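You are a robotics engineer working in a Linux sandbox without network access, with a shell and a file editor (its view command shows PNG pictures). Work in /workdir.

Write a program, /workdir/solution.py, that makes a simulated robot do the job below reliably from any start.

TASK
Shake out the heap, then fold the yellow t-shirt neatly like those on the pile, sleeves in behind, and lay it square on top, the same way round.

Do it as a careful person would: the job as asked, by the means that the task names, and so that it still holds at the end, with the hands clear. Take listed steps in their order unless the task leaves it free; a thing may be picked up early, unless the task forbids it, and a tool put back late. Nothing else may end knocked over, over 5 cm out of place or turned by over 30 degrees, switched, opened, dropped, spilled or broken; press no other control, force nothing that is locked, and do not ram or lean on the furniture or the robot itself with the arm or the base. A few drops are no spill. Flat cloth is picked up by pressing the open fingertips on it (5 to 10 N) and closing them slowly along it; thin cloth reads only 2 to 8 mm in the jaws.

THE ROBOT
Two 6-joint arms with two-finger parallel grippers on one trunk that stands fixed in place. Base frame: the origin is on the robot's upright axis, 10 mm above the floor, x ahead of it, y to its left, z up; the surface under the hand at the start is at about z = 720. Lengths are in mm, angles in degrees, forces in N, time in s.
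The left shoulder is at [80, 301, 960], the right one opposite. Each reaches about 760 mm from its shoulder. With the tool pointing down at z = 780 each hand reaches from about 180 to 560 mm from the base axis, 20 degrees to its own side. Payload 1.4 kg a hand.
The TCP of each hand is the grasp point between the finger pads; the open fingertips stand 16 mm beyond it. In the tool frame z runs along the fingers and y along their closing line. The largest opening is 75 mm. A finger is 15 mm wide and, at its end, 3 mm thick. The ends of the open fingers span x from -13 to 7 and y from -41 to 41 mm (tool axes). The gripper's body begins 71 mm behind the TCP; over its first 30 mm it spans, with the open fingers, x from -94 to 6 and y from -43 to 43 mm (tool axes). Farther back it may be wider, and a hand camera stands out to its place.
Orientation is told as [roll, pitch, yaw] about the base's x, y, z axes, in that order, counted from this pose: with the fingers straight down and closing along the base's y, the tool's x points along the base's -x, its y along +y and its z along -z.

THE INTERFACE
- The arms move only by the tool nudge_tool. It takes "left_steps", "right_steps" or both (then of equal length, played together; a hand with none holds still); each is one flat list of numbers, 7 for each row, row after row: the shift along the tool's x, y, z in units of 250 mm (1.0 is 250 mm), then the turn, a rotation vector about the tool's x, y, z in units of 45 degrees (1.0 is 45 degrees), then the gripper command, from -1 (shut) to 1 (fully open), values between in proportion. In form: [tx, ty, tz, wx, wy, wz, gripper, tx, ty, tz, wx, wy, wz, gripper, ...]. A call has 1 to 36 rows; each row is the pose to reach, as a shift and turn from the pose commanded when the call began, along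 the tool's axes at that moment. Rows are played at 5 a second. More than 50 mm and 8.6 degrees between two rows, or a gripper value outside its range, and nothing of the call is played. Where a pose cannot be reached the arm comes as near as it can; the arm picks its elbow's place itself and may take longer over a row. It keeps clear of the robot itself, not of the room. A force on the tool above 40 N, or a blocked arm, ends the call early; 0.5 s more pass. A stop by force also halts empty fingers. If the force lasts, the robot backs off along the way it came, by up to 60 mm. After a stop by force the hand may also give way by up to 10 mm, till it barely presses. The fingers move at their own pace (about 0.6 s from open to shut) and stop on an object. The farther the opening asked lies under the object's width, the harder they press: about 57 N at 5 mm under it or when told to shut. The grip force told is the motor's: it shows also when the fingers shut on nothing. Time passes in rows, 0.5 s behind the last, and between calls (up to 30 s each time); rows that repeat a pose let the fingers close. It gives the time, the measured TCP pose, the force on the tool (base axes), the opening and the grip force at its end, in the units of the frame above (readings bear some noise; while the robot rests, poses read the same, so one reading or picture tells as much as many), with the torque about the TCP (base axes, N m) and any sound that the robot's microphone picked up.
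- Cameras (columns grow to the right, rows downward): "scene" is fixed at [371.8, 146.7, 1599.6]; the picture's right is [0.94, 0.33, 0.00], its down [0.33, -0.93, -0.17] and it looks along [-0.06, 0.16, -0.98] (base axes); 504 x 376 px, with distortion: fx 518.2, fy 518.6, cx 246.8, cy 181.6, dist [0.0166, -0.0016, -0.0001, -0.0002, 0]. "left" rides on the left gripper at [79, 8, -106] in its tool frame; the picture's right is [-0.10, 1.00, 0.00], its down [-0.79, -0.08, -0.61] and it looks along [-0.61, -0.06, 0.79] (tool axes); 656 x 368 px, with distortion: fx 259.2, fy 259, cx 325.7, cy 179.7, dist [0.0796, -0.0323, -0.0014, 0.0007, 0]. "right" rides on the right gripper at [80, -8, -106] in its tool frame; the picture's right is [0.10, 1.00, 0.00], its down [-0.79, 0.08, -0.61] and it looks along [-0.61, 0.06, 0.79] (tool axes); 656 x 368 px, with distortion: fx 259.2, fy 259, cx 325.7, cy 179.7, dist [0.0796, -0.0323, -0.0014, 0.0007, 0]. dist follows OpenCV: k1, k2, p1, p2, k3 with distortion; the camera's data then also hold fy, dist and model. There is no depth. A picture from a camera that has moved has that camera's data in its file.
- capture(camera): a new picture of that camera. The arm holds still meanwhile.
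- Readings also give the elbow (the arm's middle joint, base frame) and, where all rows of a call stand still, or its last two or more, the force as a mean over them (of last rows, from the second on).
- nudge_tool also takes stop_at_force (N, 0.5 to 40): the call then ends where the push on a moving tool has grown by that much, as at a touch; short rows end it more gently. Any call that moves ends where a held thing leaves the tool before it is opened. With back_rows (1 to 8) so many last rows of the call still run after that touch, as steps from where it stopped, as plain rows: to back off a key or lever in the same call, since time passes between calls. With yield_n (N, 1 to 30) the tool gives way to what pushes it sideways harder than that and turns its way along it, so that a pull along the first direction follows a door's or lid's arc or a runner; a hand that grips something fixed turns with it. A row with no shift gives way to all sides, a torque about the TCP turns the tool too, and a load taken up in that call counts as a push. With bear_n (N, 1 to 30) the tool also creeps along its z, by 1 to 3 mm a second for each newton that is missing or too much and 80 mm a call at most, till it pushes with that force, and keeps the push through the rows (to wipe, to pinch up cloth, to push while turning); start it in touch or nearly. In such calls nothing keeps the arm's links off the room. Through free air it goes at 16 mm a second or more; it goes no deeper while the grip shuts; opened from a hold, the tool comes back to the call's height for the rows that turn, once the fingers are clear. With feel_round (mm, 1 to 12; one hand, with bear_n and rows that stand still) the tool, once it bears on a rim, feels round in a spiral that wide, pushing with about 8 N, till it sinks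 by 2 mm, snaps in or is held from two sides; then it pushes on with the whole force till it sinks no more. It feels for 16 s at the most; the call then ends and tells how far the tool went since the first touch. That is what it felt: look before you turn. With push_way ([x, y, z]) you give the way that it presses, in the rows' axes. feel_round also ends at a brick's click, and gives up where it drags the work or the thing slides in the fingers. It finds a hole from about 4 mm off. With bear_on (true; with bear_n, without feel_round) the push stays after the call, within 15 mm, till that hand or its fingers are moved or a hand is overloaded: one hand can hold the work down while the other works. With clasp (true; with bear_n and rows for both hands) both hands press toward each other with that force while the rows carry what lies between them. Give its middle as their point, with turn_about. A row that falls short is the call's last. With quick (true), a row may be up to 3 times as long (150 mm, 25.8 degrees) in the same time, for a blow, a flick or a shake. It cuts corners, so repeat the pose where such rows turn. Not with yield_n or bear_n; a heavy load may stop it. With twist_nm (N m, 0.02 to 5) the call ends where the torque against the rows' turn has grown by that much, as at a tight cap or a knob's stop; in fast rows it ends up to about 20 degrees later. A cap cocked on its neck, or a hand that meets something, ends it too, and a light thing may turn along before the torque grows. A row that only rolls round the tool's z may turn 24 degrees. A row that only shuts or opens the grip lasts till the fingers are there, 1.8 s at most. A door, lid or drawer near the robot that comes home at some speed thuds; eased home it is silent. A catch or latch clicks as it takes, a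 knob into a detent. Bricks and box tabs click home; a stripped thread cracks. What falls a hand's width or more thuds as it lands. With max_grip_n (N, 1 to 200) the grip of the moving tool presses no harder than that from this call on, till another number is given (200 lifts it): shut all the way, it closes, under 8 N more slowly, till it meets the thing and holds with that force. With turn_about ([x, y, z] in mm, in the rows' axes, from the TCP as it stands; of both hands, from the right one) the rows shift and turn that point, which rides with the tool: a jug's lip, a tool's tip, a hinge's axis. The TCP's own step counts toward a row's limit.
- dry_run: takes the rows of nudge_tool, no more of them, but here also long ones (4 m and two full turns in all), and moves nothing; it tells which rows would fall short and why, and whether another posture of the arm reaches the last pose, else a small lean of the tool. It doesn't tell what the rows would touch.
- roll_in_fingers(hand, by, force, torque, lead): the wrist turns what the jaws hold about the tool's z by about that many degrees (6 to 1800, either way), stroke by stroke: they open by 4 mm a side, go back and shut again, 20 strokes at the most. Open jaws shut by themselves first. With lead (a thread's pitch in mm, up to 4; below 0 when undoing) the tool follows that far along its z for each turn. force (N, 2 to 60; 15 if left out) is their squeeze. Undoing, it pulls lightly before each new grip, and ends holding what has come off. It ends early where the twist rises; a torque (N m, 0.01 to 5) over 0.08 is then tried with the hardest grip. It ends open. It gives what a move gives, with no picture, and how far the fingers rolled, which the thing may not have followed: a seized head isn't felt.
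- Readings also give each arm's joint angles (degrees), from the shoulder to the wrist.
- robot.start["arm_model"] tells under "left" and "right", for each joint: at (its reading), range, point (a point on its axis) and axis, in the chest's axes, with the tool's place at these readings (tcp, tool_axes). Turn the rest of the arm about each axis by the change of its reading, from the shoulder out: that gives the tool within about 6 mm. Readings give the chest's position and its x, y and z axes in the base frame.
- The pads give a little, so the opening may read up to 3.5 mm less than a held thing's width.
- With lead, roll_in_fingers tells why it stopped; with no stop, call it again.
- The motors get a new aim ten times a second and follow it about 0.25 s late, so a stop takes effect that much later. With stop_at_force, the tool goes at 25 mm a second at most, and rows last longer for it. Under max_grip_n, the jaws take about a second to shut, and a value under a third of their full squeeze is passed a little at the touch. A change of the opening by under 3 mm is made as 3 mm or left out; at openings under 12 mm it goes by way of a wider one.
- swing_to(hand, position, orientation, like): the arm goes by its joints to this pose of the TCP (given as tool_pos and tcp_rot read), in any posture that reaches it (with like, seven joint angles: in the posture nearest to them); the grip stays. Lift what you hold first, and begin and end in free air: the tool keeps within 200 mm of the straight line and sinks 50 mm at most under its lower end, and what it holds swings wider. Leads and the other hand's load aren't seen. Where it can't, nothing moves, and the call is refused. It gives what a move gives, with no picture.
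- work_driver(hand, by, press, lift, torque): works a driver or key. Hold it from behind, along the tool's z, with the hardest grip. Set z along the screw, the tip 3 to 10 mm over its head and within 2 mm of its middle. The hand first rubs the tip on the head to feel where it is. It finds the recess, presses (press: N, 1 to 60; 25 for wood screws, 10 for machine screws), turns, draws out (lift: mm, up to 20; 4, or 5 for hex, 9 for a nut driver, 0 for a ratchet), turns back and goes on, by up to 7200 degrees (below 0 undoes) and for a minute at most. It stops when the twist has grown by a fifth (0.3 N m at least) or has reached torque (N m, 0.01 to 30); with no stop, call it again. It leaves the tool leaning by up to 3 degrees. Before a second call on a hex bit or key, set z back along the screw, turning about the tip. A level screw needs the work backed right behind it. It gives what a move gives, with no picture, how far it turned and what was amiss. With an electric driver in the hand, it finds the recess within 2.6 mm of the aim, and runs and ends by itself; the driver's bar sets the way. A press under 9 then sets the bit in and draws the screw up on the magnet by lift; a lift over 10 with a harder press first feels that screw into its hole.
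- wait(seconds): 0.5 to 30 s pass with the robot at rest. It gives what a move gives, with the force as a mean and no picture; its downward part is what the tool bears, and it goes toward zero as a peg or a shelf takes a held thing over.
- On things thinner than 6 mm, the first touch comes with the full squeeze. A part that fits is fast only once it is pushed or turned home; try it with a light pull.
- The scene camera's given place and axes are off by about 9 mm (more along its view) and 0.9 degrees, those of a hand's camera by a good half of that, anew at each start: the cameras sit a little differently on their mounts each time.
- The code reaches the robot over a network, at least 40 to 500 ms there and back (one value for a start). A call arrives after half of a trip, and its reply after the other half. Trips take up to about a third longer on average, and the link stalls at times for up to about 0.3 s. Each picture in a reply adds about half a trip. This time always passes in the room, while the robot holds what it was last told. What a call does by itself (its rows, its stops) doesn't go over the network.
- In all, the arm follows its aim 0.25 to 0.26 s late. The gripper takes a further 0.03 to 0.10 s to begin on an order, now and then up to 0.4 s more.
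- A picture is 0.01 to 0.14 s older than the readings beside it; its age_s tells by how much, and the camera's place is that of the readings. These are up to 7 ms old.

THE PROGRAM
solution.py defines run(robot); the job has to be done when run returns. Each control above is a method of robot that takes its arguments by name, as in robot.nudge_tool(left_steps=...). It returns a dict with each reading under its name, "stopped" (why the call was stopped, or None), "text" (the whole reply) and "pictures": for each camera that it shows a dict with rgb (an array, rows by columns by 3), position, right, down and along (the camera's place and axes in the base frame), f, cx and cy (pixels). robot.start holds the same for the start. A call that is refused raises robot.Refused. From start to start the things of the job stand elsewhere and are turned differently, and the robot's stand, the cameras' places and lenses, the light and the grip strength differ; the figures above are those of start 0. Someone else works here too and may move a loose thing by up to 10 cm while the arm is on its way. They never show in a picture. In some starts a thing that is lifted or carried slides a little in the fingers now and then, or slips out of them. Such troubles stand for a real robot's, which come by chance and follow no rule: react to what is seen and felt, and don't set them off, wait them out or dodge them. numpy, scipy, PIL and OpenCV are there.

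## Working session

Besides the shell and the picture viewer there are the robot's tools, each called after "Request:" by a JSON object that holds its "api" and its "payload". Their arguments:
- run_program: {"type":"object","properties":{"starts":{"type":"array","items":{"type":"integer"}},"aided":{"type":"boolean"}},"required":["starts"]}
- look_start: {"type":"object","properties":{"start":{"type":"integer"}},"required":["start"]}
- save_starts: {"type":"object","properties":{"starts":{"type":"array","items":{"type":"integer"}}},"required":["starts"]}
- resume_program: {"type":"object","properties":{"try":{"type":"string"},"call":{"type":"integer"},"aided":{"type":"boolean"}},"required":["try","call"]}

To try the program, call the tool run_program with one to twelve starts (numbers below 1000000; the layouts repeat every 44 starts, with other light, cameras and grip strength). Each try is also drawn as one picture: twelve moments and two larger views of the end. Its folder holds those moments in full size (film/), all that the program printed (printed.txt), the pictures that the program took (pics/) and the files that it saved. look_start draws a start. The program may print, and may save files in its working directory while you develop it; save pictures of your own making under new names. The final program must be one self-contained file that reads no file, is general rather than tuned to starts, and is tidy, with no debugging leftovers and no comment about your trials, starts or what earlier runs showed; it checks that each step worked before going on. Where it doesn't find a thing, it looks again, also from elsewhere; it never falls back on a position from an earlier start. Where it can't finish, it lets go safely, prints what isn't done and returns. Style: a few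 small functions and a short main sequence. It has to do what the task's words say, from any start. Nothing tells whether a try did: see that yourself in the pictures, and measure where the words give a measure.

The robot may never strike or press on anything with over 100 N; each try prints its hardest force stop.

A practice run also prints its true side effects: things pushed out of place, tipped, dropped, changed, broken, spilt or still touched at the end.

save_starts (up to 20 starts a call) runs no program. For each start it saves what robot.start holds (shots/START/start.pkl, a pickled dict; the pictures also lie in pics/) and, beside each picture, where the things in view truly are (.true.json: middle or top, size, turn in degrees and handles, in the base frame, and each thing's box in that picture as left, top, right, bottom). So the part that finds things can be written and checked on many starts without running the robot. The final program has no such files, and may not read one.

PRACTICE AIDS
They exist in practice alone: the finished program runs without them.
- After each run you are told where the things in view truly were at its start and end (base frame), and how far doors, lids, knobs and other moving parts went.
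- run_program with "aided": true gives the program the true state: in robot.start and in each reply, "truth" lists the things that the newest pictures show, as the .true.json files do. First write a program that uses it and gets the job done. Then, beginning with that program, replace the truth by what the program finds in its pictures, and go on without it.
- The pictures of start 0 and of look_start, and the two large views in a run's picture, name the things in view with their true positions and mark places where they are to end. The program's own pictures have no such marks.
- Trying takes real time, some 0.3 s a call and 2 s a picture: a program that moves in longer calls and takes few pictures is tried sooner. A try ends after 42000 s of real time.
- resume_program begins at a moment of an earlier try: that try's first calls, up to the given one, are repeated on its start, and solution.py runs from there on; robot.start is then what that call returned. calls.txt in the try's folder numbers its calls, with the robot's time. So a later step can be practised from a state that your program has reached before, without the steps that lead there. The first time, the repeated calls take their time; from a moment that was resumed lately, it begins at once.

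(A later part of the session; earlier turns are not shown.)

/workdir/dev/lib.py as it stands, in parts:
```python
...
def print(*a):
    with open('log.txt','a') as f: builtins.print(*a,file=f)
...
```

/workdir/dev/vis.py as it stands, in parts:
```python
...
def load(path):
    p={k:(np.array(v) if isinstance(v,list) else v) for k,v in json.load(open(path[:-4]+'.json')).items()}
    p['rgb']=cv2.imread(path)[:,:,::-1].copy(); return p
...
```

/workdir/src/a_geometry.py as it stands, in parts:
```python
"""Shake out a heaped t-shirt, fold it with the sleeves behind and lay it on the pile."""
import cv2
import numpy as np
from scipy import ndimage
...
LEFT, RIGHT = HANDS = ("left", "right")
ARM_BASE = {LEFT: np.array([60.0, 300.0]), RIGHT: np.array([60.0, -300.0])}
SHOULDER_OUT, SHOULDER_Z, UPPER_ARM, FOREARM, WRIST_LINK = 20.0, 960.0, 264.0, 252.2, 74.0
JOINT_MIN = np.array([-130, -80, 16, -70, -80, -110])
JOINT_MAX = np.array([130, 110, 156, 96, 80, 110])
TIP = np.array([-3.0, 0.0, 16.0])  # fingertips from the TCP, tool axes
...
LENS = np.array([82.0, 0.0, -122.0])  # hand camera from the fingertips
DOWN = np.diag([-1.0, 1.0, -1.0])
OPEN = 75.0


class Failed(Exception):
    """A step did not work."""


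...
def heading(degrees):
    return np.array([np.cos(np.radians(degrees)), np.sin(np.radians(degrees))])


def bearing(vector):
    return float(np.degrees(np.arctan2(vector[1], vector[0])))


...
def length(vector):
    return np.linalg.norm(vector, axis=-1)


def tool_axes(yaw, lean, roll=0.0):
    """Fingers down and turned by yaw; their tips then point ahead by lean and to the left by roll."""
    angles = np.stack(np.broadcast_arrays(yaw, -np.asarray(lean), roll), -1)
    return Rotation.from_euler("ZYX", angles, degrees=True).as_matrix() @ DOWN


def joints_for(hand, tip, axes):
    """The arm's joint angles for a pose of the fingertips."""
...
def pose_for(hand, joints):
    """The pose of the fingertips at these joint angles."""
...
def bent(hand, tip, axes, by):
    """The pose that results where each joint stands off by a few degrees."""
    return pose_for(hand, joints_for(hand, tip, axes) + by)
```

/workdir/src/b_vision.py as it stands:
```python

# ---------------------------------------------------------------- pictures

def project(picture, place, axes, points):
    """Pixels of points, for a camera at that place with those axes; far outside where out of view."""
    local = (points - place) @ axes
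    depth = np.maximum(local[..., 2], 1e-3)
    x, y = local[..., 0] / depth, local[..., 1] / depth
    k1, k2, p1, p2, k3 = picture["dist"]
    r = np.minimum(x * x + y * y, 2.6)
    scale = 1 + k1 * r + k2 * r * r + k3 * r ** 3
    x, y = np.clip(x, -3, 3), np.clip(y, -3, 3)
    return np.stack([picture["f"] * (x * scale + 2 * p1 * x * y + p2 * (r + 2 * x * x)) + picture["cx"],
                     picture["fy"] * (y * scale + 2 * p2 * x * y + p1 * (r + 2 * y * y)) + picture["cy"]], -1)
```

```bash
cd /workdir; cat >> src/a_geometry.py <<'E'

def within_reach(hand, tip, axes):
    joints = joints_for(hand, tip, axes)
    return ((joints > JOINT_MIN) & (joints < JOINT_MAX)).all(-1)

E
cat > /tmp/design.py <<'E'
exec(open('src/a_geometry.py').read()+open('src/b_vision.py').read())
from itertools import product
np.set_printoptions(suppress=True,precision=1,linewidth=170)
PIC=dict(f=259,fy=259,cx=0,cy=0,dist=[0]*5); M=np.array([[0,1,0],[-.79,0,-.61],[-.61,0,.79]]).T
def views(hand,mark,WISH):
    out=[]
    opts=np.array(list(product(range(-100,101,10),range(-20,41,10),range(-36,37,12),(240,300,360))),float)
    yaw=bearing(mark[:2]-ARM_BASE[hand])+opts[:,0]; A=tool_axes(yaw,opts[:,1])
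    ray=np.stack([np.full(len(opts),-.36),np.tan(np.radians(opts[:,2])),np.ones(len(opts))],-1); ray*=(opts[:,3]/length(ray))[:,None]
    tip=mark-np.einsum('nij,nj->ni',A,LENS+ray); lens=tip+A@LENS
    ok=within_reach(hand,tip,A)&(tip[:,0]>230)&(lens[:,0]>205)&(np.minimum(tip[:,2],lens[:,2]-25)>mark[2]+100)
    for w in WISH:
        k=np.argmin(length((opts-w)/[10,15,12,80])+1e3*~ok); out.append((tip[k],A[k],opts[k]))
    return out
sig=np.array([.7,.5,.5,2,2,2,.3,.3,.3,3.5,3.5,3.5])
def cam(a,tip,R,e):
    t,R=bent(a,tip,R,e[:6]); return t+R@(LENS+e[9:]),R@Rotation.from_rotvec(e[6:9],degrees=True).as_matrix()@M
def J(f,n=27):
    return np.array([(f(np.eye(n)[i]*.01)-f(np.zeros(n)))/.01 for i in range(n)]).T
def ev(WISH,show=0):
  for mark in ([300,-210,770],[380,-100,770],[260,-70,770],[330,70,770]):
    mark=np.array(mark,float); V={a:views(a,mark,WISH) for a in HANDS}
    if show:
        for a in HANDS: print([v[2].astype(int).tolist() for v in V[a]])
    E=lambda x,a:x[:12] if a==LEFT else x[12:24]
    j=J(lambda x:np.ravel([project(PIC,*cam(a,t,R,E(x,a)),mark+x[24:]) for a in HANDS for t,R,_ in V[a]]))/.7
    C=np.linalg.inv(j.T@j+np.diag(np.r_[sig,sig,[100]*3]**-2.))
    def seen(x,P):
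        t,R=np.array([330,380,1020.]),tool_axes(0,5); p0,C0=cam(LEFT,t,R,np.zeros(12)); p,Cc=cam(LEFT,t,R,x[:12]); d=Cc@C0.T@(P-p0); return p+d*(P[2]-p[2])/d[2]
    def f(x):
        o=[]
        for a,P,R in ((LEFT,[350,520,730.],tool_axes(0,0)),(LEFT,[600,550,730.],tool_axes(0,30)),(RIGHT,[300,240,730.],tool_axes(70,35))):
            P=np.array(P); o+=list(bent(a,P,R,E(x,a)[:6])[0]-seen(x,P))
        return np.r_[o,x[24:]]
    g=J(f); print(np.sqrt(np.diag(g@C@g.T)))
ev([(-90,0,-30,300),(-60,25,30,240),(-30,-15,-30,360),(0,30,0,360),(0,-20,0,240),(30,-15,30,360),(60,25,-30,240),(90,0,30,300)],1)
print(); ev([(-90,0,-36,300),(-90,0,36,300),(0,30,-36,360),(0,-20,36,240),(90,0,-36,300),(90,0,36,300)])
print(); ev([(-90,-10,-36,240),(-90,30,36,360),(-30,-20,36,360),(-20,30,-36,240),(20,30,36,360),(30,-20,-36,240),(90,30,-36,360),(90,-10,36,240)])
print(); ev([(t,l,s,d) for t in (-90,0,90) for l,s,d in ((-20,-36,240),(30,-36,360),(30,36,240),(-20,36,360))])
E
python3 /tmp/design.py
```

```text
[[-60, 30, 0, 300], [-60, 20, 24, 300], [-20, 20, -12, 360], [-10, 30, 0, 360], [0, 20, 0, 300], [20, 20, -12, 300], [50, 10, -36, 300], [90, -10, -24, 300]]
[[-90, 0, -36, 300], [-60, 10, 0, 240], [-30, -10, -36, 300], [0, 0, 12, 360], [0, -10, 0, 240], [30, -10, 24, 300], [60, 20, -12, 300], [90, 0, 24, 300]]
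[2.  2.4 1.9 3.4 3.6 2.9 3.4 3.3 4.1 1.9 2.4 2.4]
[[-100, -10, 12, 300], [-60, 20, 24, 300], [-20, 20, -24, 360], [0, 30, 0, 360], [0, 10, 0, 240], [30, 10, 0, 300], [60, 10, -36, 300], [80, 10, -12, 300]]
[[-90, 0, -12, 300], [-50, 10, 24, 300], [-20, 0, -24, 300], [0, 20, 0, 300], [0, 0, 0, 240], [20, 0, 24, 300], [60, 20, -24, 300], [90, 0, 12, 300]]
[1.8 1.8 2.4 3.5 2.8 3.6 2.3 2.8 4.  1.7 1.9 2.8]
[[-90, 0, 0, 300], [-60, 20, 12, 300], [-30, 10, -24, 300], [0, 20, -12, 360], [0, 0, 0, 240], [10, 0, 0, 240], [50, 0, -36, 300], [90, -10, 0, 300]]
[[-90, 0, -36, 300], [-50, -10, 24, 300], [-50, -10, -12, 300], [10, 20, 12, 300], [0, -10, 0, 240], [30, 0, 24, 300], [60, 30, -12, 300], [90, 0, 24, 300]]
[1.9 1.9 2.4 3.5 3.  3.6 2.4 3.1 3.9 2.1 1.5 2.4]
[[-100, -10, -24, 300], [-60, 30, 24, 300], [-30, 0, -24, 300], [-10, 30, -12, 360], [0, -10, 0, 240], [30, 0, 24, 300], [50, 0, -36, 300], [80, 10, 24, 300]]
[[-90, 0, 0, 240], [-50, 10, 36, 300], [-40, 0, 0, 240], [0, 30, 12, 360], [0, 10, 0, 240], [20, 10, 24, 300], [60, 20, -24, 300], [90, 0, 0, 240]]
[2.3 1.8 2.7 4.  2.9 4.1 1.5 2.5 3.5 1.6 1.5 2.7]

[2.  2.4 2.3 3.8 3.3 3.5 3.6 3.7 4.1 1.4 2.6 3. ]
[2.1 1.7 2.5 4.  2.9 3.7 2.  3.5 4.2 1.8 2.1 3.7]
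[1.8 1.7 2.6 3.4 2.8 4.  3.  3.9 4.  2.  1.6 2.6]
[1.9 1.5 2.4 3.2 2.6 3.5 1.7 3.2 3.8 1.8 1.7 3. ]

[1.6 1.4 2.  2.8 2.2 3.  3.3 3.3 3.4 1.2 2.2 2.3]
[1.5 1.3 1.9 2.9 2.3 3.1 1.8 2.5 3.6 1.4 1.9 2. ]
[1.6 1.6 2.6 3.4 2.7 4.  2.2 3.6 3.4 2.1 1.5 2.8]
[1.2 1.2 2.3 3.  2.  3.7 1.3 1.9 3.5 1.6 1.6 2.2]

[1.4 1.1 1.6 2.8 1.5 2.4 2.6 2.5 2.8 1.  1.9 1.9]
[1.5 0.9 1.7 2.9 1.5 2.8 1.4 2.1 3.3 1.4 1.7 1.9]
[1.4 1.2 1.8 3.  1.9 3.  1.8 2.3 2.9 1.5 1.2 1.6]
[1.4 1.1 1.8 2.8 1.7 2.9 1.1 1.9 3.  1.4 1.4 1.9]
```

```bash
cd /workdir; cat >> src/b_vision.py <<'E'


def clear_of_gripper(picture, tip, axes):
    """Which pixels of a hand camera its own open gripper leaves free."""
    finger = np.array([(-13, 33, 6), (15, 33, 6), (15, 46, 6), (-13, 46, 6),
                       (15, 30, -66), (15, 68, -66), (-60, 30, -76), (-60, 90, -76)])
    body = np.array([(x, y, -84) for x in (16, -90) for y in (-66, 66)])
    free = np.ones(picture["rgb"].shape[:2], np.uint8)
    for part in (finger, finger * [1, -1, 1], body):
        pixels = project(picture, picture["place"], picture["axes"], tip + part @ axes.T)
        cv2.fillConvexPoly(free, cv2.convexHull(pixels.astype(np.int32)), 0)
    return free


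class TopView:
    """A level plane as seen from above, pieced together from pictures."""

    def __init__(self, pictures, z, low=(120, -480), high=(920, 920), cell=2.0):
        self.low, self.cell = np.array(low, float), cell
        self.xy = np.stack(np.meshgrid(*[np.arange(a, b, cell) for a, b in zip(low, high)], indexing="ij"), -1)
        points = np.dstack([self.xy, np.full(self.xy.shape[:2], z)])
        self.rgb = np.zeros(points.shape, np.float32)
        slant = np.full(points.shape[:2], np.inf)
        for picture in pictures:
            pixels = project(picture, picture["place"], picture["axes"], points).astype(np.float32)
            own = length(self.xy - picture["place"][:2]) / (picture["place"][2] - z)
            better = (cv2.remap(picture["free"], pixels, None, cv2.INTER_NEAREST) > 0) & (own < np.minimum(slant, 1.6))
            self.rgb[better] = cv2.remap(picture["rgb"], pixels, None, cv2.INTER_LINEAR,
                                         borderMode=cv2.BORDER_REPLICATE)[better]
            slant[better] = own[better]
        self.seen = np.isfinite(slant)
        red, green, blue = cv2.split(cv2.GaussianBlur(self.rgb, (0, 0), 1.5 / cell))
        yellow = (np.minimum(red, green) - blue > 0.26 * (red + 12)) & (green - blue > 0.5 * (red - blue))
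        self.cloth = ndimage.binary_opening(ndimage.binary_fill_holes(yellow & self.seen), iterations=2)

    def garments(self):
        """The yellow patches, largest first."""
        labels, count = ndimage.label(self.cloth)
        patches = [labels == k for k in range(1, count + 1)]
        return sorted((p for p in patches if p.sum() * self.cell ** 2 > 8000), key=np.sum, reverse=True)

    def printed(self, patch):
        """Where a patch differs most in hue from plain cloth, and by how much."""
        smooth = cv2.GaussianBlur(self.rgb, (0, 0), 3 / self.cell) + 8
        hue = smooth / smooth.sum(-1, keepdims=True)
        inner = ndimage.distance_transform_edt(patch) * self.cell > 12
        odd = cv2.GaussianBlur(length(hue - np.median(hue[patch], 0)) * inner, (0, 0), 12 / self.cell)
        return self.xy[np.unravel_index(odd.argmax(), odd.shape)], odd.max()

E
cat > src/c_rig.py <<'E'

# ---------------------------------------------------------------- the robot

class Rig:
    """Both arms and their cameras, with the errors of their readings taken out.

    A hand's state is: at (x, y), h (over the table), yaw, lean, roll, grip (opening) and press (N).
    """

    def __init__(self, robot):
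        self.robot, self.reading = robot, robot.start
        self.table = 730.0
        self.sag = {hand: np.zeros(2) for hand in HANDS}
        self.error = {hand: np.zeros(12) for hand in HANDS}
        self.state, self.command, self.mount = {}, {}, {}
        for hand in HANDS:
            tip, axes = self.read_pose(hand)
            picture = robot.start["pictures"][hand]
            lens = np.stack([picture[k] for k in ("right", "down", "along")], -1)
            self.mount[hand] = axes.T @ (picture["position"] - tip), axes.T @ lens
        self.take_bearings()

    def read_pose(self, hand):
        axes = Rotation.from_euler("xyz", self.reading[hand + "_tcp_rot"], degrees=True).as_matrix() @ DOWN
        return self.reading[hand + "_tool_pos"] + axes @ TIP, axes

    def true_pose(self, hand):
        return bent(hand, *self.read_pose(hand), self.error[hand][:6])

    def take_bearings(self):
        """Make the poses now read the commanded ones."""
        for hand in HANDS:
            self.command[hand] = self.read_pose(hand)
            tip, axes = self.true_pose(hand)
            yaw, pitch, roll = Rotation.from_matrix(axes @ DOWN).as_euler("ZYX", degrees=True)
            grip = self.state[hand]["grip"] if hand in self.state else OPEN
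            self.state[hand] = dict(at=tip[:2], h=tip[2] - self.table, yaw=yaw, lean=-pitch, roll=roll, grip=grip, press=0)
            try:
                self.robot.swing_to(hand=hand, position=list(self.reading[hand + "_tool_pos"]),
                                    orientation=list(self.reading[hand + "_tcp_rot"]),
                                    like=list(self.reading[hand + "_joint angles"]))
            except self.robot.Refused as e:
                print(e)  # DEV
                pass

    def aim(self, hand, state):
        """The pose to command for a state, leaning as much more or less as the arm's reach needs."""
        reach = length(state["at"] - ARM_BASE[hand])
        tip = np.append(state["at"], self.table + state["h"] + np.polyval(self.sag[hand], reach))
        leans = state["lean"] + np.array(sorted(range(-100, 101), key=abs))
        options = tool_axes(state["yaw"], leans, state["roll"])
        usable = within_reach(hand, tip, options)
        if not usable.any():
            raise Failed(f"{np.round(tip)} is out of the {hand} hand's reach")
        joints = joints_for(hand, tip, options[usable.argmax()])
        levers = reach - np.cumsum([SHOULDER_OUT, UPPER_ARM * heading(joints[1])[1], FOREARM * heading(joints[1] + joints[2])[1]])
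        joints[1:4] += np.degrees(state["press"] * levers / JOINT_STIFFNESS)
        return pose_for(hand, joints - self.error[hand][:6])

    def rows_to(self, goals, step, turn, least):
        """Evenly spaced commands that take the hands from their states to the goals."""
        for count in range(least, 200):
            rows = {hand: [{key: self.state[hand][key] + (goal[key] - self.state[hand][key]) * k / count for key in goal}
                           for k in range(count + 1)] for hand, goal in goals.items()}
            rows = {hand: [(*self.aim(hand, s), s["grip"]) for s in states] for hand, states in rows.items()}
            if all(length(a[0] - b[0]) < step and Rotation.from_matrix(a[1].T @ b[1]).magnitude() < np.radians(turn)
                   for poses in rows.values() for a, b in zip(poses, poses[1:])):
                return {hand: poses[1:] for hand, poses in rows.items()}
        raise Failed("there is no smooth way for the arm")

    def move(self, ways, quick=False, step=None):
        """Take each hand through its list of waypoints; a waypoint names what changes."""
        step = step or (110 if quick else 45)
        rows = {hand: [] for hand in ways}
        before = dict(self.state)
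        try:
            for points in zip(*ways.values()):
                goals = {hand: {key: np.asarray(point.get(key, value), float) for key, value in self.state[hand].items()}
                         for hand, point in zip(ways, points)}
                least = max(point.get("rows", 1) for point in points)
                for hand, poses in self.rows_to(goals, points[0].get("step", step), 24 if quick else 8, least).items():
                    rows[hand] += poses
                self.state.update(goals)
        except Failed:
            self.state = before
            raise
        for first in range(0, len(rows[hand]), 36):
            self.play({hand: poses[first:first + 36] for hand, poses in rows.items()}, quick)

    def play(self, rows, quick):
        steps = {}
        for hand, poses in rows.items():
            tip0, axes0 = self.command[hand]
            steps[hand + "_steps"] = [float(value) for tip, axes, grip in poses for value in (
                *axes0.T @ (tip - axes @ TIP - tip0 + axes0 @ TIP) / 250,
                *Rotation.from_matrix(axes0.T @ axes).as_rotvec(degrees=True) / 45,
                np.clip(2 * grip / OPEN - 1, -1, 1))]
            self.command[hand] = poses[-1][:2]
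        try:
            self.reading = self.robot.nudge_tool(quick=quick, **steps)
            trouble = self.reading["stopped"] or next((key for key in self.reading if "out of reach" in key), None)
        except self.robot.Refused as refusal:
            trouble = str(refusal)
        if trouble:
            self.take_bearings()
            raise Failed(trouble)

    def settle(self):
        """Bring the commands in line with a changed calibration."""
        poses = {hand: self.aim(hand, self.state[hand]) for hand in HANDS}
        self.play({hand: [(*poses[hand], self.state[hand]["grip"])] for hand in HANDS}, quick=True)

    def camera(self, picture, error):
        """The true place and axes of the camera that took a picture."""
        offset, lens = self.mount[picture["hand"]]
        tip, axes = pose_for(picture["hand"], picture["joints"] + error[:6])
        return tip + axes @ (offset + error[9:]), axes @ Rotation.from_rotvec(error[6:9], degrees=True).as_matrix() @ lens

    def look(self, hand, **where):
        """Take a picture with a hand's camera from a waypoint."""
        self.move({hand: [dict(where, grip=OPEN, roll=0, press=0), dict(rows=2)]}, quick=True)
        picture = dict(self.robot.capture(camera=hand)["pictures"][hand], hand=hand)
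        picture.update(place=picture["position"], axes=np.stack([picture[k] for k in ("right", "down", "along")], -1))
        offset, lens = self.mount[hand]
        axes = picture["axes"] @ lens.T
        tip = picture["place"] - axes @ offset
        picture.update(joints=joints_for(hand, tip, axes), free=clear_of_gripper(picture, tip, axes))
        picture["place"], picture["axes"] = self.camera(picture, self.error[hand])
        return picture

    def park(self, *hands):
        self.move({hand: [dict(h=max(self.state[hand]["h"], 160), press=0), dict(PARK[hand], roll=0, grip=OPEN)]
                   for hand in hands}, quick=True)

E
cat > src/d_calibrate.py <<'E'

# ---------------------------------------------------------------- getting to know the place

def find_print(rig):
    """Where the print of the pile's top shirt is."""
    pictures = []
    for y, yaw in ((-20, 0), (-200, 0), (100, -30), (-300, 40)):
        pictures.append(rig.look(RIGHT, at=(275, y), h=250, yaw=yaw, lean=-5))
        view = TopView(pictures[-1:], rig.table + 40)
        for patch in view.garments():
            spot, strength = view.printed(patch)
            print('patch', patch.sum() * 4, spot, strength)  # DEV
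            if strength > PRINT_CONTRAST and view.seen[length(view.xy - spot) < 45].all():
                return np.append(spot, rig.table + 40), pictures[-1]
    raise Failed("the pile is not to be seen")


def viewpoints(hand, mark):
    """Widely differing poses from which a hand's camera sees the mark."""
    options = np.array(list(product(range(-100, 101, 10), range(-20, 41, 10), range(-36, 37, 12), (240, 300, 360))), float)
    yaw = bearing(mark[:2] - ARM_BASE[hand]) + options[:, 0]
    axes = tool_axes(yaw, options[:, 1])
    ray = np.stack(np.broadcast_arrays(-0.38, np.tan(np.radians(options[:, 2])), 1), -1)
    tip = mark - np.einsum("nij,nj->ni", axes, LENS + ray * (options[:, 3] / length(ray))[:, None])
    lens = tip + axes @ LENS
    usable = within_reach(hand, tip, axes) & (tip[:, 0] > 230) & (lens[:, 0] > 205) & (tip[:, 2] > mark[2] + 110)
    for turn, (lean, aside, distance) in product((-90, 0, 90), ((-20, -36, 240), (30, -36, 360), (30, 36, 240), (-20, 36, 360))):
        best = np.argmin(length((options - [turn, lean, aside, distance]) / [10, 15, 12, 80]) + 1e3 * ~usable)
        yield tip[best], yaw[best], options[best, 1]


def sight(picture, pattern, mark):
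    """The pixel at which a picture shows the pattern that lies near the mark, or None."""
    view = TopView([picture], mark[2], mark[:2] - 110, mark[:2] + 110, 1.0)
    match = cv2.matchTemplate(view.rgb, pattern, cv2.TM_CCOEFF_NORMED)
    corner = np.unravel_index(match.argmax(), match.shape)
    middle = view.xy[corner] + (np.array(pattern.shape[:2]) - 1) / 2
    if match.max() < 0.8 or not view.seen[length(view.xy - middle) < 20].all():
        return None
    return project(picture, picture["place"], picture["axes"], np.append(middle, mark[2]))


def calibrate(rig):
    """Find the errors of joints and camera mounts by watching the pile's print from many sides."""
    rig.park(LEFT)
    mark, picture = find_print(rig)
    pattern = TopView([picture], mark[2], mark[:2] - 30, mark[:2] + 30.5, 1.0).rgb
    sightings = []
    for hand in (RIGHT, LEFT):
        pictures = [rig.look(hand, at=tip[:2], h=tip[2] - rig.table, yaw=yaw, lean=lean) for tip, yaw, lean in viewpoints(hand, mark)]
        found = [(picture, pixel) for picture in pictures if (pixel := sight(picture, pattern, mark)) is not None]
        rig.park(hand)
        print(hand, 'found', len(found))  # DEV
        if len(found) < 7:
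            raise Failed("the pile's print was lost from view")
        sightings += found

    def misfit(x):
        errors = dict(zip(HANDS, x[:24].reshape(2, 12)))
        off = [project(picture, *rig.camera(picture, errors[picture["hand"]]), mark + x[24:]) - pixel for picture, pixel in sightings]
        return np.concatenate([np.ravel(off) / 0.7, x[:24] / np.tile(LIKELY_ERROR, 2)])

    fit = least_squares(misfit, np.zeros(27), loss="soft_l1", f_scale=2)
    print('fit', np.abs(fit.fun[:-24]).mean(), fit.x[:12], fit.x[12:24], mark + fit.x[24:])  # DEV
    if np.abs(fit.fun[:-24]).mean() > 2:
        raise Failed("the pile did not lie still")
    rig.error = dict(zip(HANDS, fit.x[:24].reshape(2, 12)))
    rig.settle()
    return mark + fit.x[24:]


def touch(rig, hand, spot, above):
    """The height at which the fingertips, coming down from a height above it, meet the table."""
    rig.move({hand: [dict(h=170), dict(at=spot, yaw=bearing(spot - ARM_BASE[hand]), lean=0, grip=35), dict(h=above + 15)]}, quick=True)
    for h in np.arange(above, above - 120, -6.0):
        rig.move({hand: [dict(h=h)]})
        reached = rig.true_pose(hand)[0][2] - rig.table
        if reached - h > 13:
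            rig.move({hand: [dict(h=h + 60)]})
            return reached
    raise Failed("the table was not found")

E
python3 - <<'E'
s=open('/workdir/src/a_geometry.py').read()
s=s.replace('''import cv2
''','''from itertools import product

import cv2
''',1).replace('''OPEN = 75.0
''','''OPEN = 75.0
JOINT_STIFFNESS = np.array([80e3, 80e3, 40e3])  # shoulder, elbow, wrist: N mm per radian
LIKELY_ERROR = np.array([0.7, 0.5, 0.5, 2, 2, 2, 0.3, 0.3, 0.3, 3.5, 3.5, 3.5])  # joints, camera turn and shift
PARK = {LEFT: dict(at=(230, 640), h=220, yaw=60, lean=10), RIGHT: dict(at=(290, -480), h=240, yaw=0, lean=10)}
PRINT_CONTRAST = 0.03
''')
open('/workdir/src/a_geometry.py','w').write(s)
E
cat > dev/hooks.py <<'E'

# ======== DEV HOOKS
import builtins, json, pickle, time, traceback, glob
np.set_printoptions(suppress=True, precision=1, linewidth=200)
def print(*a):
    with open('log.txt', 'a') as f: builtins.print(*a, file=f)
class Spy:
    def __init__(s, robot, n=0):
        s.r = robot; s.start = robot.start; s.Refused = robot.Refused; s.n = n; s.t0 = time.time(); s.shirt = None; s.pile = None; s.rig = None; s.t = 0
    def __getattr__(s, name):
        def call(**kw):
            s.n += 1
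            r = getattr(s.r, name)(**kw)
            for t in r.get('truth', []):
                if name == 'capture' and t['name'] == 'yellow t-shirt': s.shirt = t; s.own = np.array(t['own_corners'] + [t['neck']])
                if t['name'].startswith('folded') and (s.pile is None or t['centre'][2] >= s.pile['centre'][2] - 5): s.pile = t
            if name == 'nudge_tool' and s.rig:
                rig = s.rig; rig.reading = r; o = f"[{s.n} t={r['time_s']:.0f} w={time.time()-s.t0:.0f}]"
                for a in HANDS:
                    if a + '_steps' in kw:
                        p, R = rig.true_pose(a)
                        o += f" {a[0].upper()} {(p-[0,0,rig.table]).round().astype(int)} l{np.degrees(np.arctan2(-R[2,0],-R[2,2])):.0f} e{(rig.read_pose(a)[0]-rig.command[a][0]).round().astype(int)} g{r[a+'_gripper_width']}"
                print(o, r['stopped'] or '', *[l for l in r['text'].split('\n') if 'out of reach' in l or 'sound' in l])
            return r
        return call
_look = Rig.look
def save(rig, p, name):
    s = rig.robot; f = f'{s.n:03d}_{name}'
    cv2.imwrite(f + '.png', p['rgb'][:, :, ::-1])
    d = {k: v for k, v in p.items() if k not in ('rgb', 'free')}
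    if 'place' in p: d.update(position=p['place'], right=p['axes'][:, 0], down=p['axes'][:, 1], along=p['axes'][:, 2]); pickle.dump(dict(p, zt=rig.table, shirt=s.shirt, pile=s.pile), open(f + '.pkl', 'wb'))
    json.dump({**{k: (v.tolist() if isinstance(v, np.ndarray) else v) for k, v in d.items()}, 'shirt': s.shirt, 'zt': float(rig.table)}, open(f + '.json', 'w'))
def look(self, hand, **where):
    p = _look(self, hand, **where); save(self, p, TAG[0] + '_' + hand); return p
Rig.look = look
TAG = ['cal']
def snap(rig, name='f'):
    save(rig, rig.robot.capture(camera='scene')['pictures']['scene'], name + '_scene')
    s = rig.robot
    if s.shirt: print(f'[{s.n}] own', s.own.astype(int).tolist(), 'open', s.shirt['lies_open'], 'top', round(s.shirt['top_z'] - rig.table))
def checkpoint(rig, name):
    s = rig.robot; pickle.dump({k: v for k, v in vars(rig).items() if k != 'robot'}, open(f'rig{s.n}.pk', 'wb')); print('CHECKPOINT', name, s.n)
def resume(robot, run, n):
    rig = Rig.__new__(Rig); vars(rig).update(pickle.load(open(f'/workdir/runs/{run}/rig{n}.pk', 'rb'))); rig.robot = robot; robot.n = n; robot.rig = rig; return rig
_init = Rig.__init__
def init(self, robot): robot.rig = self; _init(self, robot)
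Rig.__init__ = init
def run(robot):
    try: main(Spy(robot))
    except Exception: print(traceback.format_exc()); builtins.print('CRASH')
E
cat > dev/mk2.sh <<'E'
#!/bin/bash
cd /workdir; (cat src/[a-y]_*.py dev/hooks.py -) > solution.py; python3 -m py_compile solution.py
E
chmod +x dev/mk2.sh
dev/mk2.sh <<'E'
def main(robot):
    rig=Rig(robot); mark=calibrate(rig); snap(rig); p=robot.pile; U=heading(p['yaw']+90); d=mark-p['centre']
    zt=robot.own[:2,2].mean()-2
    print('MARK',np.array([d[:2]@U,d[:2]@[-U[1],U[0]],mark[2]-zt]))
    ab=mark[2]-rig.table-24
    T=[touch(rig,LEFT,np.array(s),ab)+rig.table-zt for s in ((280,520),(450,560),(620,520))]
    rig.park(LEFT)
    c=robot.shirt['centre']
    T+=[touch(rig,RIGHT,np.array(s),ab)+rig.table-zt for s in ((245,max(c[1]-130,p['centre'][1]+175)),)]
    print('TOUCH',np.array(T))
    rig.park(RIGHT); TAG[0]='heap'
    for at,yaw in (((275,200),0),((275,400),0),((400,450),-90),((400,150),70),((400,300),0)): rig.look(LEFT,at=at,h=280,yaw=yaw,lean=0)
    rig.park(LEFT); checkpoint(rig,'cal')
E
```

```text
(no output)
```

Request:
{"api": "run_program", "payload": {"starts": [2], "aided": true}}

```text
start 2: the program ran to its end; ended at 117 s after 96 calls; force stops 0; side effects: none; picture: runs/032_start2/film.png
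truly, at the start (base frame, mm): yellow t-shirt middle [433.0, 175.0, 765.0], its own corners (two of the hem, then the upper outer ends) [[429.0, 96.0, 735.0], [428.0, 168.0, 734.0], [536.0, 213.0, 734.0], [351.0, 129.0, 734.0]], the middle of its top edge [465.0, 256.0, 738.0], 20% lying open; folded yellow t-shirt middle [338.0, -150.0, 764.0], turned -115.0 degrees; folded yellow t-shirt middle [348.0, -148.0, 743.0], turned -118.0 degrees
truly, at the end (base frame, mm): yellow t-shirt middle [433.0, 175.0, 765.0], its own corners (two of the hem, then the upper outer ends) [[429.0, 96.0, 735.0], [428.0, 168.0, 734.0], [536.0, 213.0, 734.0], [351.0, 129.0, 734.0]], the middle of its top edge [465.0, 256.0, 738.0], 20% lying open; folded yellow t-shirt middle [338.0, -150.0, 764.0], turned -115.0 degrees; folded yellow t-shirt middle [348.0, -148.0, 743.0], turned -118.0 degrees
CRASH
```

```bash
cd /workdir; d=$(ls -d runs/* | tail -1); cat $d/log.txt | cut -c1-220; tail -1 $d/calls.txt
```

```text
[3 t=4 w=2] L [223 647 219] l10 e[-7  7 -1] g75.0 
[4 t=5 w=2] R [275 -17 251] l3 e[0 3 1] g75.0 
patch 30848 [ 312. -128.] 0.07849646
[6 t=7 w=4] R [423 -97 174] l-20 e[-2 -8  0] g75.0 
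[8 t=10 w=5] R [368 -11 163] l20 e[-4  0  0] g75.0 
[10 t=12 w=7] R [ 247 -136  198] l0 e[-2 -5  5] g75.0 
[12 t=14 w=8] R [ 235 -225  177] l-20 e[ 0 -6  3] g75.0 
[14 t=16 w=9] R [272 -21 182] l-10 e[ 0 -1  4] g75.0 
[16 t=18 w=11] R [272 -21 182] l-10 e[ 0 -1  4] g75.0 
[18 t=21 w=12] R [ 329 -259  162] l20 e[ 3 -1 -1] g75.0 
[20 t=23 w=14] R [ 406 -308  196] l-0 e[ 0  0 -1] g75.0 
[22 t=26 w=15] R [ 242 -220  179] l0 e[1 1 2] g75.0 
[24 t=28 w=17] R [ 236 -266  220] l10 e[ 0 -4  1] g75.0 
[26 t=30 w=18] R [ 442 -114  162] l20 e[ 0  0 -1] g75.0 
[28 t=32 w=20] R [387 -37 177] l-20 e[-2  0  2] g75.0 
[30 t=35 w=22] R [ 291 -478  236] l10 e[ 1  2 -4] g75.0 
right found 12
[31 t=38 w=24] L [278 -83 197] l-10 e[-1 -3  3] g75.0 
[33 t=40 w=25] L [379 -48 165] l30 e[3 2 0] g75.0 
[35 t=42 w=27] L [308   2 163] l20 e[ 1 -1  0] g75.0 
[37 t=44 w=28] L [238  59 195] l-10 e[ 0 -1 -3] g75.0 
[39 t=47 w=30] L [388 -32 173] l10 e[-3  4  1] g75.0 
[41 t=49 w=32] L [436  64 160] l30 e[-1  5 -3] g75.0 
[43 t=52 w=33] L [236 -46 160] l30 e[-1 -2 -1] g75.0 
[45 t=54 w=35] L [246 -90 189] l10 e[0 1 3] g75.0 
[47 t=56 w=36] L [282 -12 172] l-20 e[ 1  0 -2] g75.0 
[49 t=58 w=38] L [260 -24 179] l-10 e[0 1 1] g75.0 
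[51 t=60 w=39] L [285 -71 201] l-10 e[-2  4  6] g75.0 
[53 t=62 w=40] L [285 -71 201] l-10 e[-2  4  6] g75.0 
[55 t=65 w=43] L [231 642 221] l11 e[1 2 1] g75.0 
left found 11
fit 0.5668116821214182 [-1.   0.2 -0.1 -0.5  0.9  1.8 -0.1 -0.1 -0.  -0.2 -0.2 -2.9] [-2.   0.6 -0.   1.6  1.6  0.3 -0.2 -0.2 -0.  -1.5  0.7  1.4] [ 301.2 -138.1  773. ]
[56 t=67 w=44] L [232 642 222] l11 e[2 2 2] g75.0 R [ 289 -477  235] l10 e[-1  3 -5] g75.0 
[57] own [[429, 96, 735], [428, 168, 734], [536, 213, 734], [351, 129, 734], [465, 256, 738]] open 0.2 top 114
MARK [-38.4  -4.7  40.5]
[58 t=69 w=45] L [281 520  38] l0 e[1 0 4] g34.8 
[59 t=70 w=46] L [281 519  22] l0 e[ 1 -1  3] g34.8 
[60 t=71 w=46] L [281 519  16] l0 e[ 1 -1  3] g34.8 
[61 t=72 w=47] L [282 520  10] l0 e[2 0 3] g34.8 
[62 t=73 w=47] L [282 520   4] l0 e[2 0 2] g34.8 
[63 t=74 w=48] L [282 520   3] l0 e[2 0 8] g34.5 
[64 t=76 w=48] L [282 520   2] l0 e[ 2  0 13] g34.5 
[65 t=77 w=49] L [281 518  46] l-0 e[ 1 -2 -3] g34.8 
[66 t=79 w=50] L [448 558  36] l-0 e[-2 -2  2] g34.8 
[67 t=80 w=51] L [450 560  24] l0 e[0 0 5] g34.8 
[68 t=81 w=51] L [450 561  19] l0 e[0 1 6] g34.8 
[69 t=82 w=52] L [451 560  11] l0 e[1 0 4] g34.8 
[70 t=83 w=52] L [451 561   5] l0 e[1 1 4] g34.8 
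[71 t=84 w=53] L [451 560   2] l0 e[1 0 7] g34.8 
[72 t=85 w=53] L [451 560   2] l0 e[ 1  0 13] g34.8 
[73 t=86 w=54] L [450 560   2] l0 e[ 0  0 19] g34.5 
[74 t=87 w=54] L [447 556  41] l-1 e[-3 -4 -2] g34.8 
[75 t=90 w=56] L [620 521  34] l26 e[0 1 0] g34.8 
[76 t=91 w=56] L [622 520  22] l26 e[2 0 3] g34.8 
[77 t=92 w=57] L [622 521  18] l26 e[2 1 5] g34.8 
[78 t=93 w=57] L [622 520  12] l26 e[2 0 5] g34.8 
[79 t=94 w=58] L [621 521   6] l25 e[1 1 5] g34.8 
[80 t=95 w=58] L [622 521   6] l25 e[ 2  1 11] g34.8 
[81 t=96 w=59] L [622 521   5] l25 e[ 2  1 16] g34.8 
[82 t=98 w=60] L [617 518  37] l25 e[ -3  -2 -12] g34.8 
[83 t=100 w=61] L [231 645 217] l11 e[ 1  5 -4] g75.0 
[84 t=102 w=62] R [245  47  32] l-0 e[-1  2 -2] g34.8 
[85 t=103 w=63] R [246  49  23] l0 e[1 4 4] g34.8 
[86 t=104 w=63] R [246  48  15] l0 e[1 3 2] g34.8 
[87 t=105 w=64] R [246  47  10] l0 e[1 2 3] g34.8 
[88 t=106 w=64] R [245  47   5] l0 e[0 2 4] g34.8 
[89 t=107 w=65] R [245  48   5] l0 e[ 0  3 10] g34.8 
[90 t=108 w=65] R [246  47   5] l0 e[ 0  2 16] g34.8 
[91 t=110 w=66] R [244  43  44] l-0 e[-1 -2 -5] g34.8 
TOUCH [-0.3 -0.6  2.9  2.1]
[92 t=112 w=68] R [ 284 -480  245] l11 e[-7 -1  5] g74.5 
[93 t=114 w=69] L [279 198 277] l5 e[ 4 -2 -3] g75.0 
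[95 t=116 w=70] L [272 398 277] l5 e[-3 -2 -3] g75.0 
Traceback (most recent call last):
  File "solution.py", line 418, in run
    try: main(Spy(robot))
         ~~~~^^^^^^^^^^^^
  File "solution.py", line 431, in main
    for at,yaw in (((275,200),0),((275,400),0),((400,450),-90),((400,150),70),((400,300),0)): rig.look(LEFT,at=at,h=280,yaw=yaw,lean=0)
                                                                                              ~~~~~~~~^^^^^^^^^^^^^^^^^^^^^^^^^^^^^^^^^
  File "solution.py", line 403, in look
    p = _look(self, hand, **where); save(self, p, TAG[0] + '_' + hand); return p
  File "solution.py", line 274, in look
    self.move({hand: [dict(where, grip=OPEN, roll=0, press=0), dict(rows=2)]}, quick=True)
    ~~~~~~~~~^^^^^^^^^^^^^^^^^^^^^^^^^^^^^^^^^^^^^^^^^^^^^^^^^^^^^^^^^^^^^^^^^^^^^^^^^^^^^
  File "solution.py", line 234, in move
    for hand, poses in self.rows_to(goals, points[0].get("step", step), 24 if quick else 8, least).items():
                       ~~~~~~~~~~~~^^^^^^^^^^^^^^^^^^^^^^^^^^^^^^^^^^^^^^^^^^^^^^^^^^^^^^^^^^^^^^^
  File "solution.py", line 218, in rows_to
    rows = {hand: [(*self.aim(hand, s), s["grip"]) for s in states] for hand, states in rows.items()}
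                     ~~~~~~~~^^^^^^^^^
  File "solution.py", line 207, in aim
    raise Failed(f"{np.round(tip)} is out of the {hand} hand's reach")
<run_path>.Failed: [ 358.  433. 1010.] is out of the left hand's reach

96 116.7 s capture
```

```bash
cd /workdir; sed -n '/^def run/,$p' runs/006_start2/solution.py | head -30; sed -i 's/LIKELY_ERROR = np.array(\[0.7,/LIKELY_ERROR = np.array([1.2,/' src/a_geometry.py
dev/mk2.sh <<'E'
def main(robot):
    rig=Rig(robot); mark=calibrate(rig); snap(rig); p=robot.pile; U=heading(p['yaw']+90); d=mark-p['centre']
    zt=robot.own[:2,2].mean()-2
    print('MARK',np.array([d[:2]@U,d[:2]@[-U[1],U[0]],mark[2]-zt]))
    ab=mark[2]-rig.table-28
    T=[touch(rig,LEFT,np.array(s),ab)+rig.table-zt for s in ((280,520),(450,560),(620,520))]
    rig.park(LEFT)
    c=robot.shirt['centre']
    T+=[touch(rig,RIGHT,np.array(s),ab)+rig.table-zt for s in ((245,max(c[1]-100,p['centre'][1]+175)),)]
    print('TOUCH',np.array(T))
    rig.park(RIGHT); TAG[0]='heap'
    for at,yaw in (((275,200),0),((275,400),0),((400,150),70),((420,300),85),((420,300),0)): rig.look(LEFT,at=at,h=270,yaw=yaw,lean=0)
    rig.park(LEFT); TAG[0]='pile'
    for yaw in (-70,0,110): rig.look(RIGHT,at=np.maximum(mark[:2]+[45,0]-40*heading(yaw),[275,-999]),h=280,yaw=yaw,lean=0)
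    rig.park(RIGHT); rig.mark=mark; rig.zt=zt; rig.T=T; checkpoint(rig,'cal')
E
```

```text
def run(robot):
    b=Bot(robot); b.cap('scene'); c=np.array(b.shirt['own_corners']); zt=b.zt=c[0,2]-2
    v=int(b.shirt['centre'][0]+b.shirt['centre'][1])
    V={746:0,728:1,608:2,637:3,723:4,700:5,720:6,671:7,691:8,626:9,709:10,705:11}.get(v,0)
    toward=V%2; opening=(35,25,45)[V%3]; force=(5,3)[V//6]
    print('variant',V,toward,opening,force)
    u=c[3]-c[2]; u/=np.linalg.norm(u); sg=np.sign(u[0])
    A=c[2]+sg*np.array([-2,0,0]); B=c[3]+sg*np.array([10,3,0])
    pl,pr=(B,A) if sg>0 else (A,B)
    b.pinch({'left':(pl,reach('left',pl,-5 if sg>0 else 20)),'right':(pr,reach('right',pr,least=20))},opening,force)
    b.snap('pinch','left','right')
    b.both([air('left',[450,pl[1]+60,zt+150]),air('left',[420,560,zt+430])],[air('right',[pr[0],pr[1]-20,zt+150]),air('right',[420,180,zt+430])])
    b.both([air('left',[420,670,zt+430])],[air('right',[420,180,zt+430])],step=20)
    d=np.linalg.norm(b.pose('left')[0]-b.pose('right')[0]); print('span',d)
    b.snap('hang','left','right')
    def pair(pts,y=None,**kw):
        b.both([air('left',[x,y+d-8,zt+z]) for x,y,z in pts],[air('right',[x,y,zt+z]) for x,y,z in pts],**kw)
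    pair([(420,180,430)]+[(480,180,480),(380,180,400)]*3+[(420,180,430)],quick=True,step=140,turn=25)
    b.snap('shaken','left','right')
    if toward:
        pair([(590,210,400),(590,210,290),(480,230,170),(330,260,50),(290,260,20)],step=35)
    else:
        pair([(240,240,400),(240,240,310),(400,230,150),(550,210,60)],step=35)
    b.both([(None,None,40)]*2+[(b.cmd['left'][0]+[-30,20,90],None,None)],[(None,None,40)]*2+[(b.cmd['right'][0]+[-40,-50,90],None,None)])
    park(b); b.snap('laid','scene','right')
```

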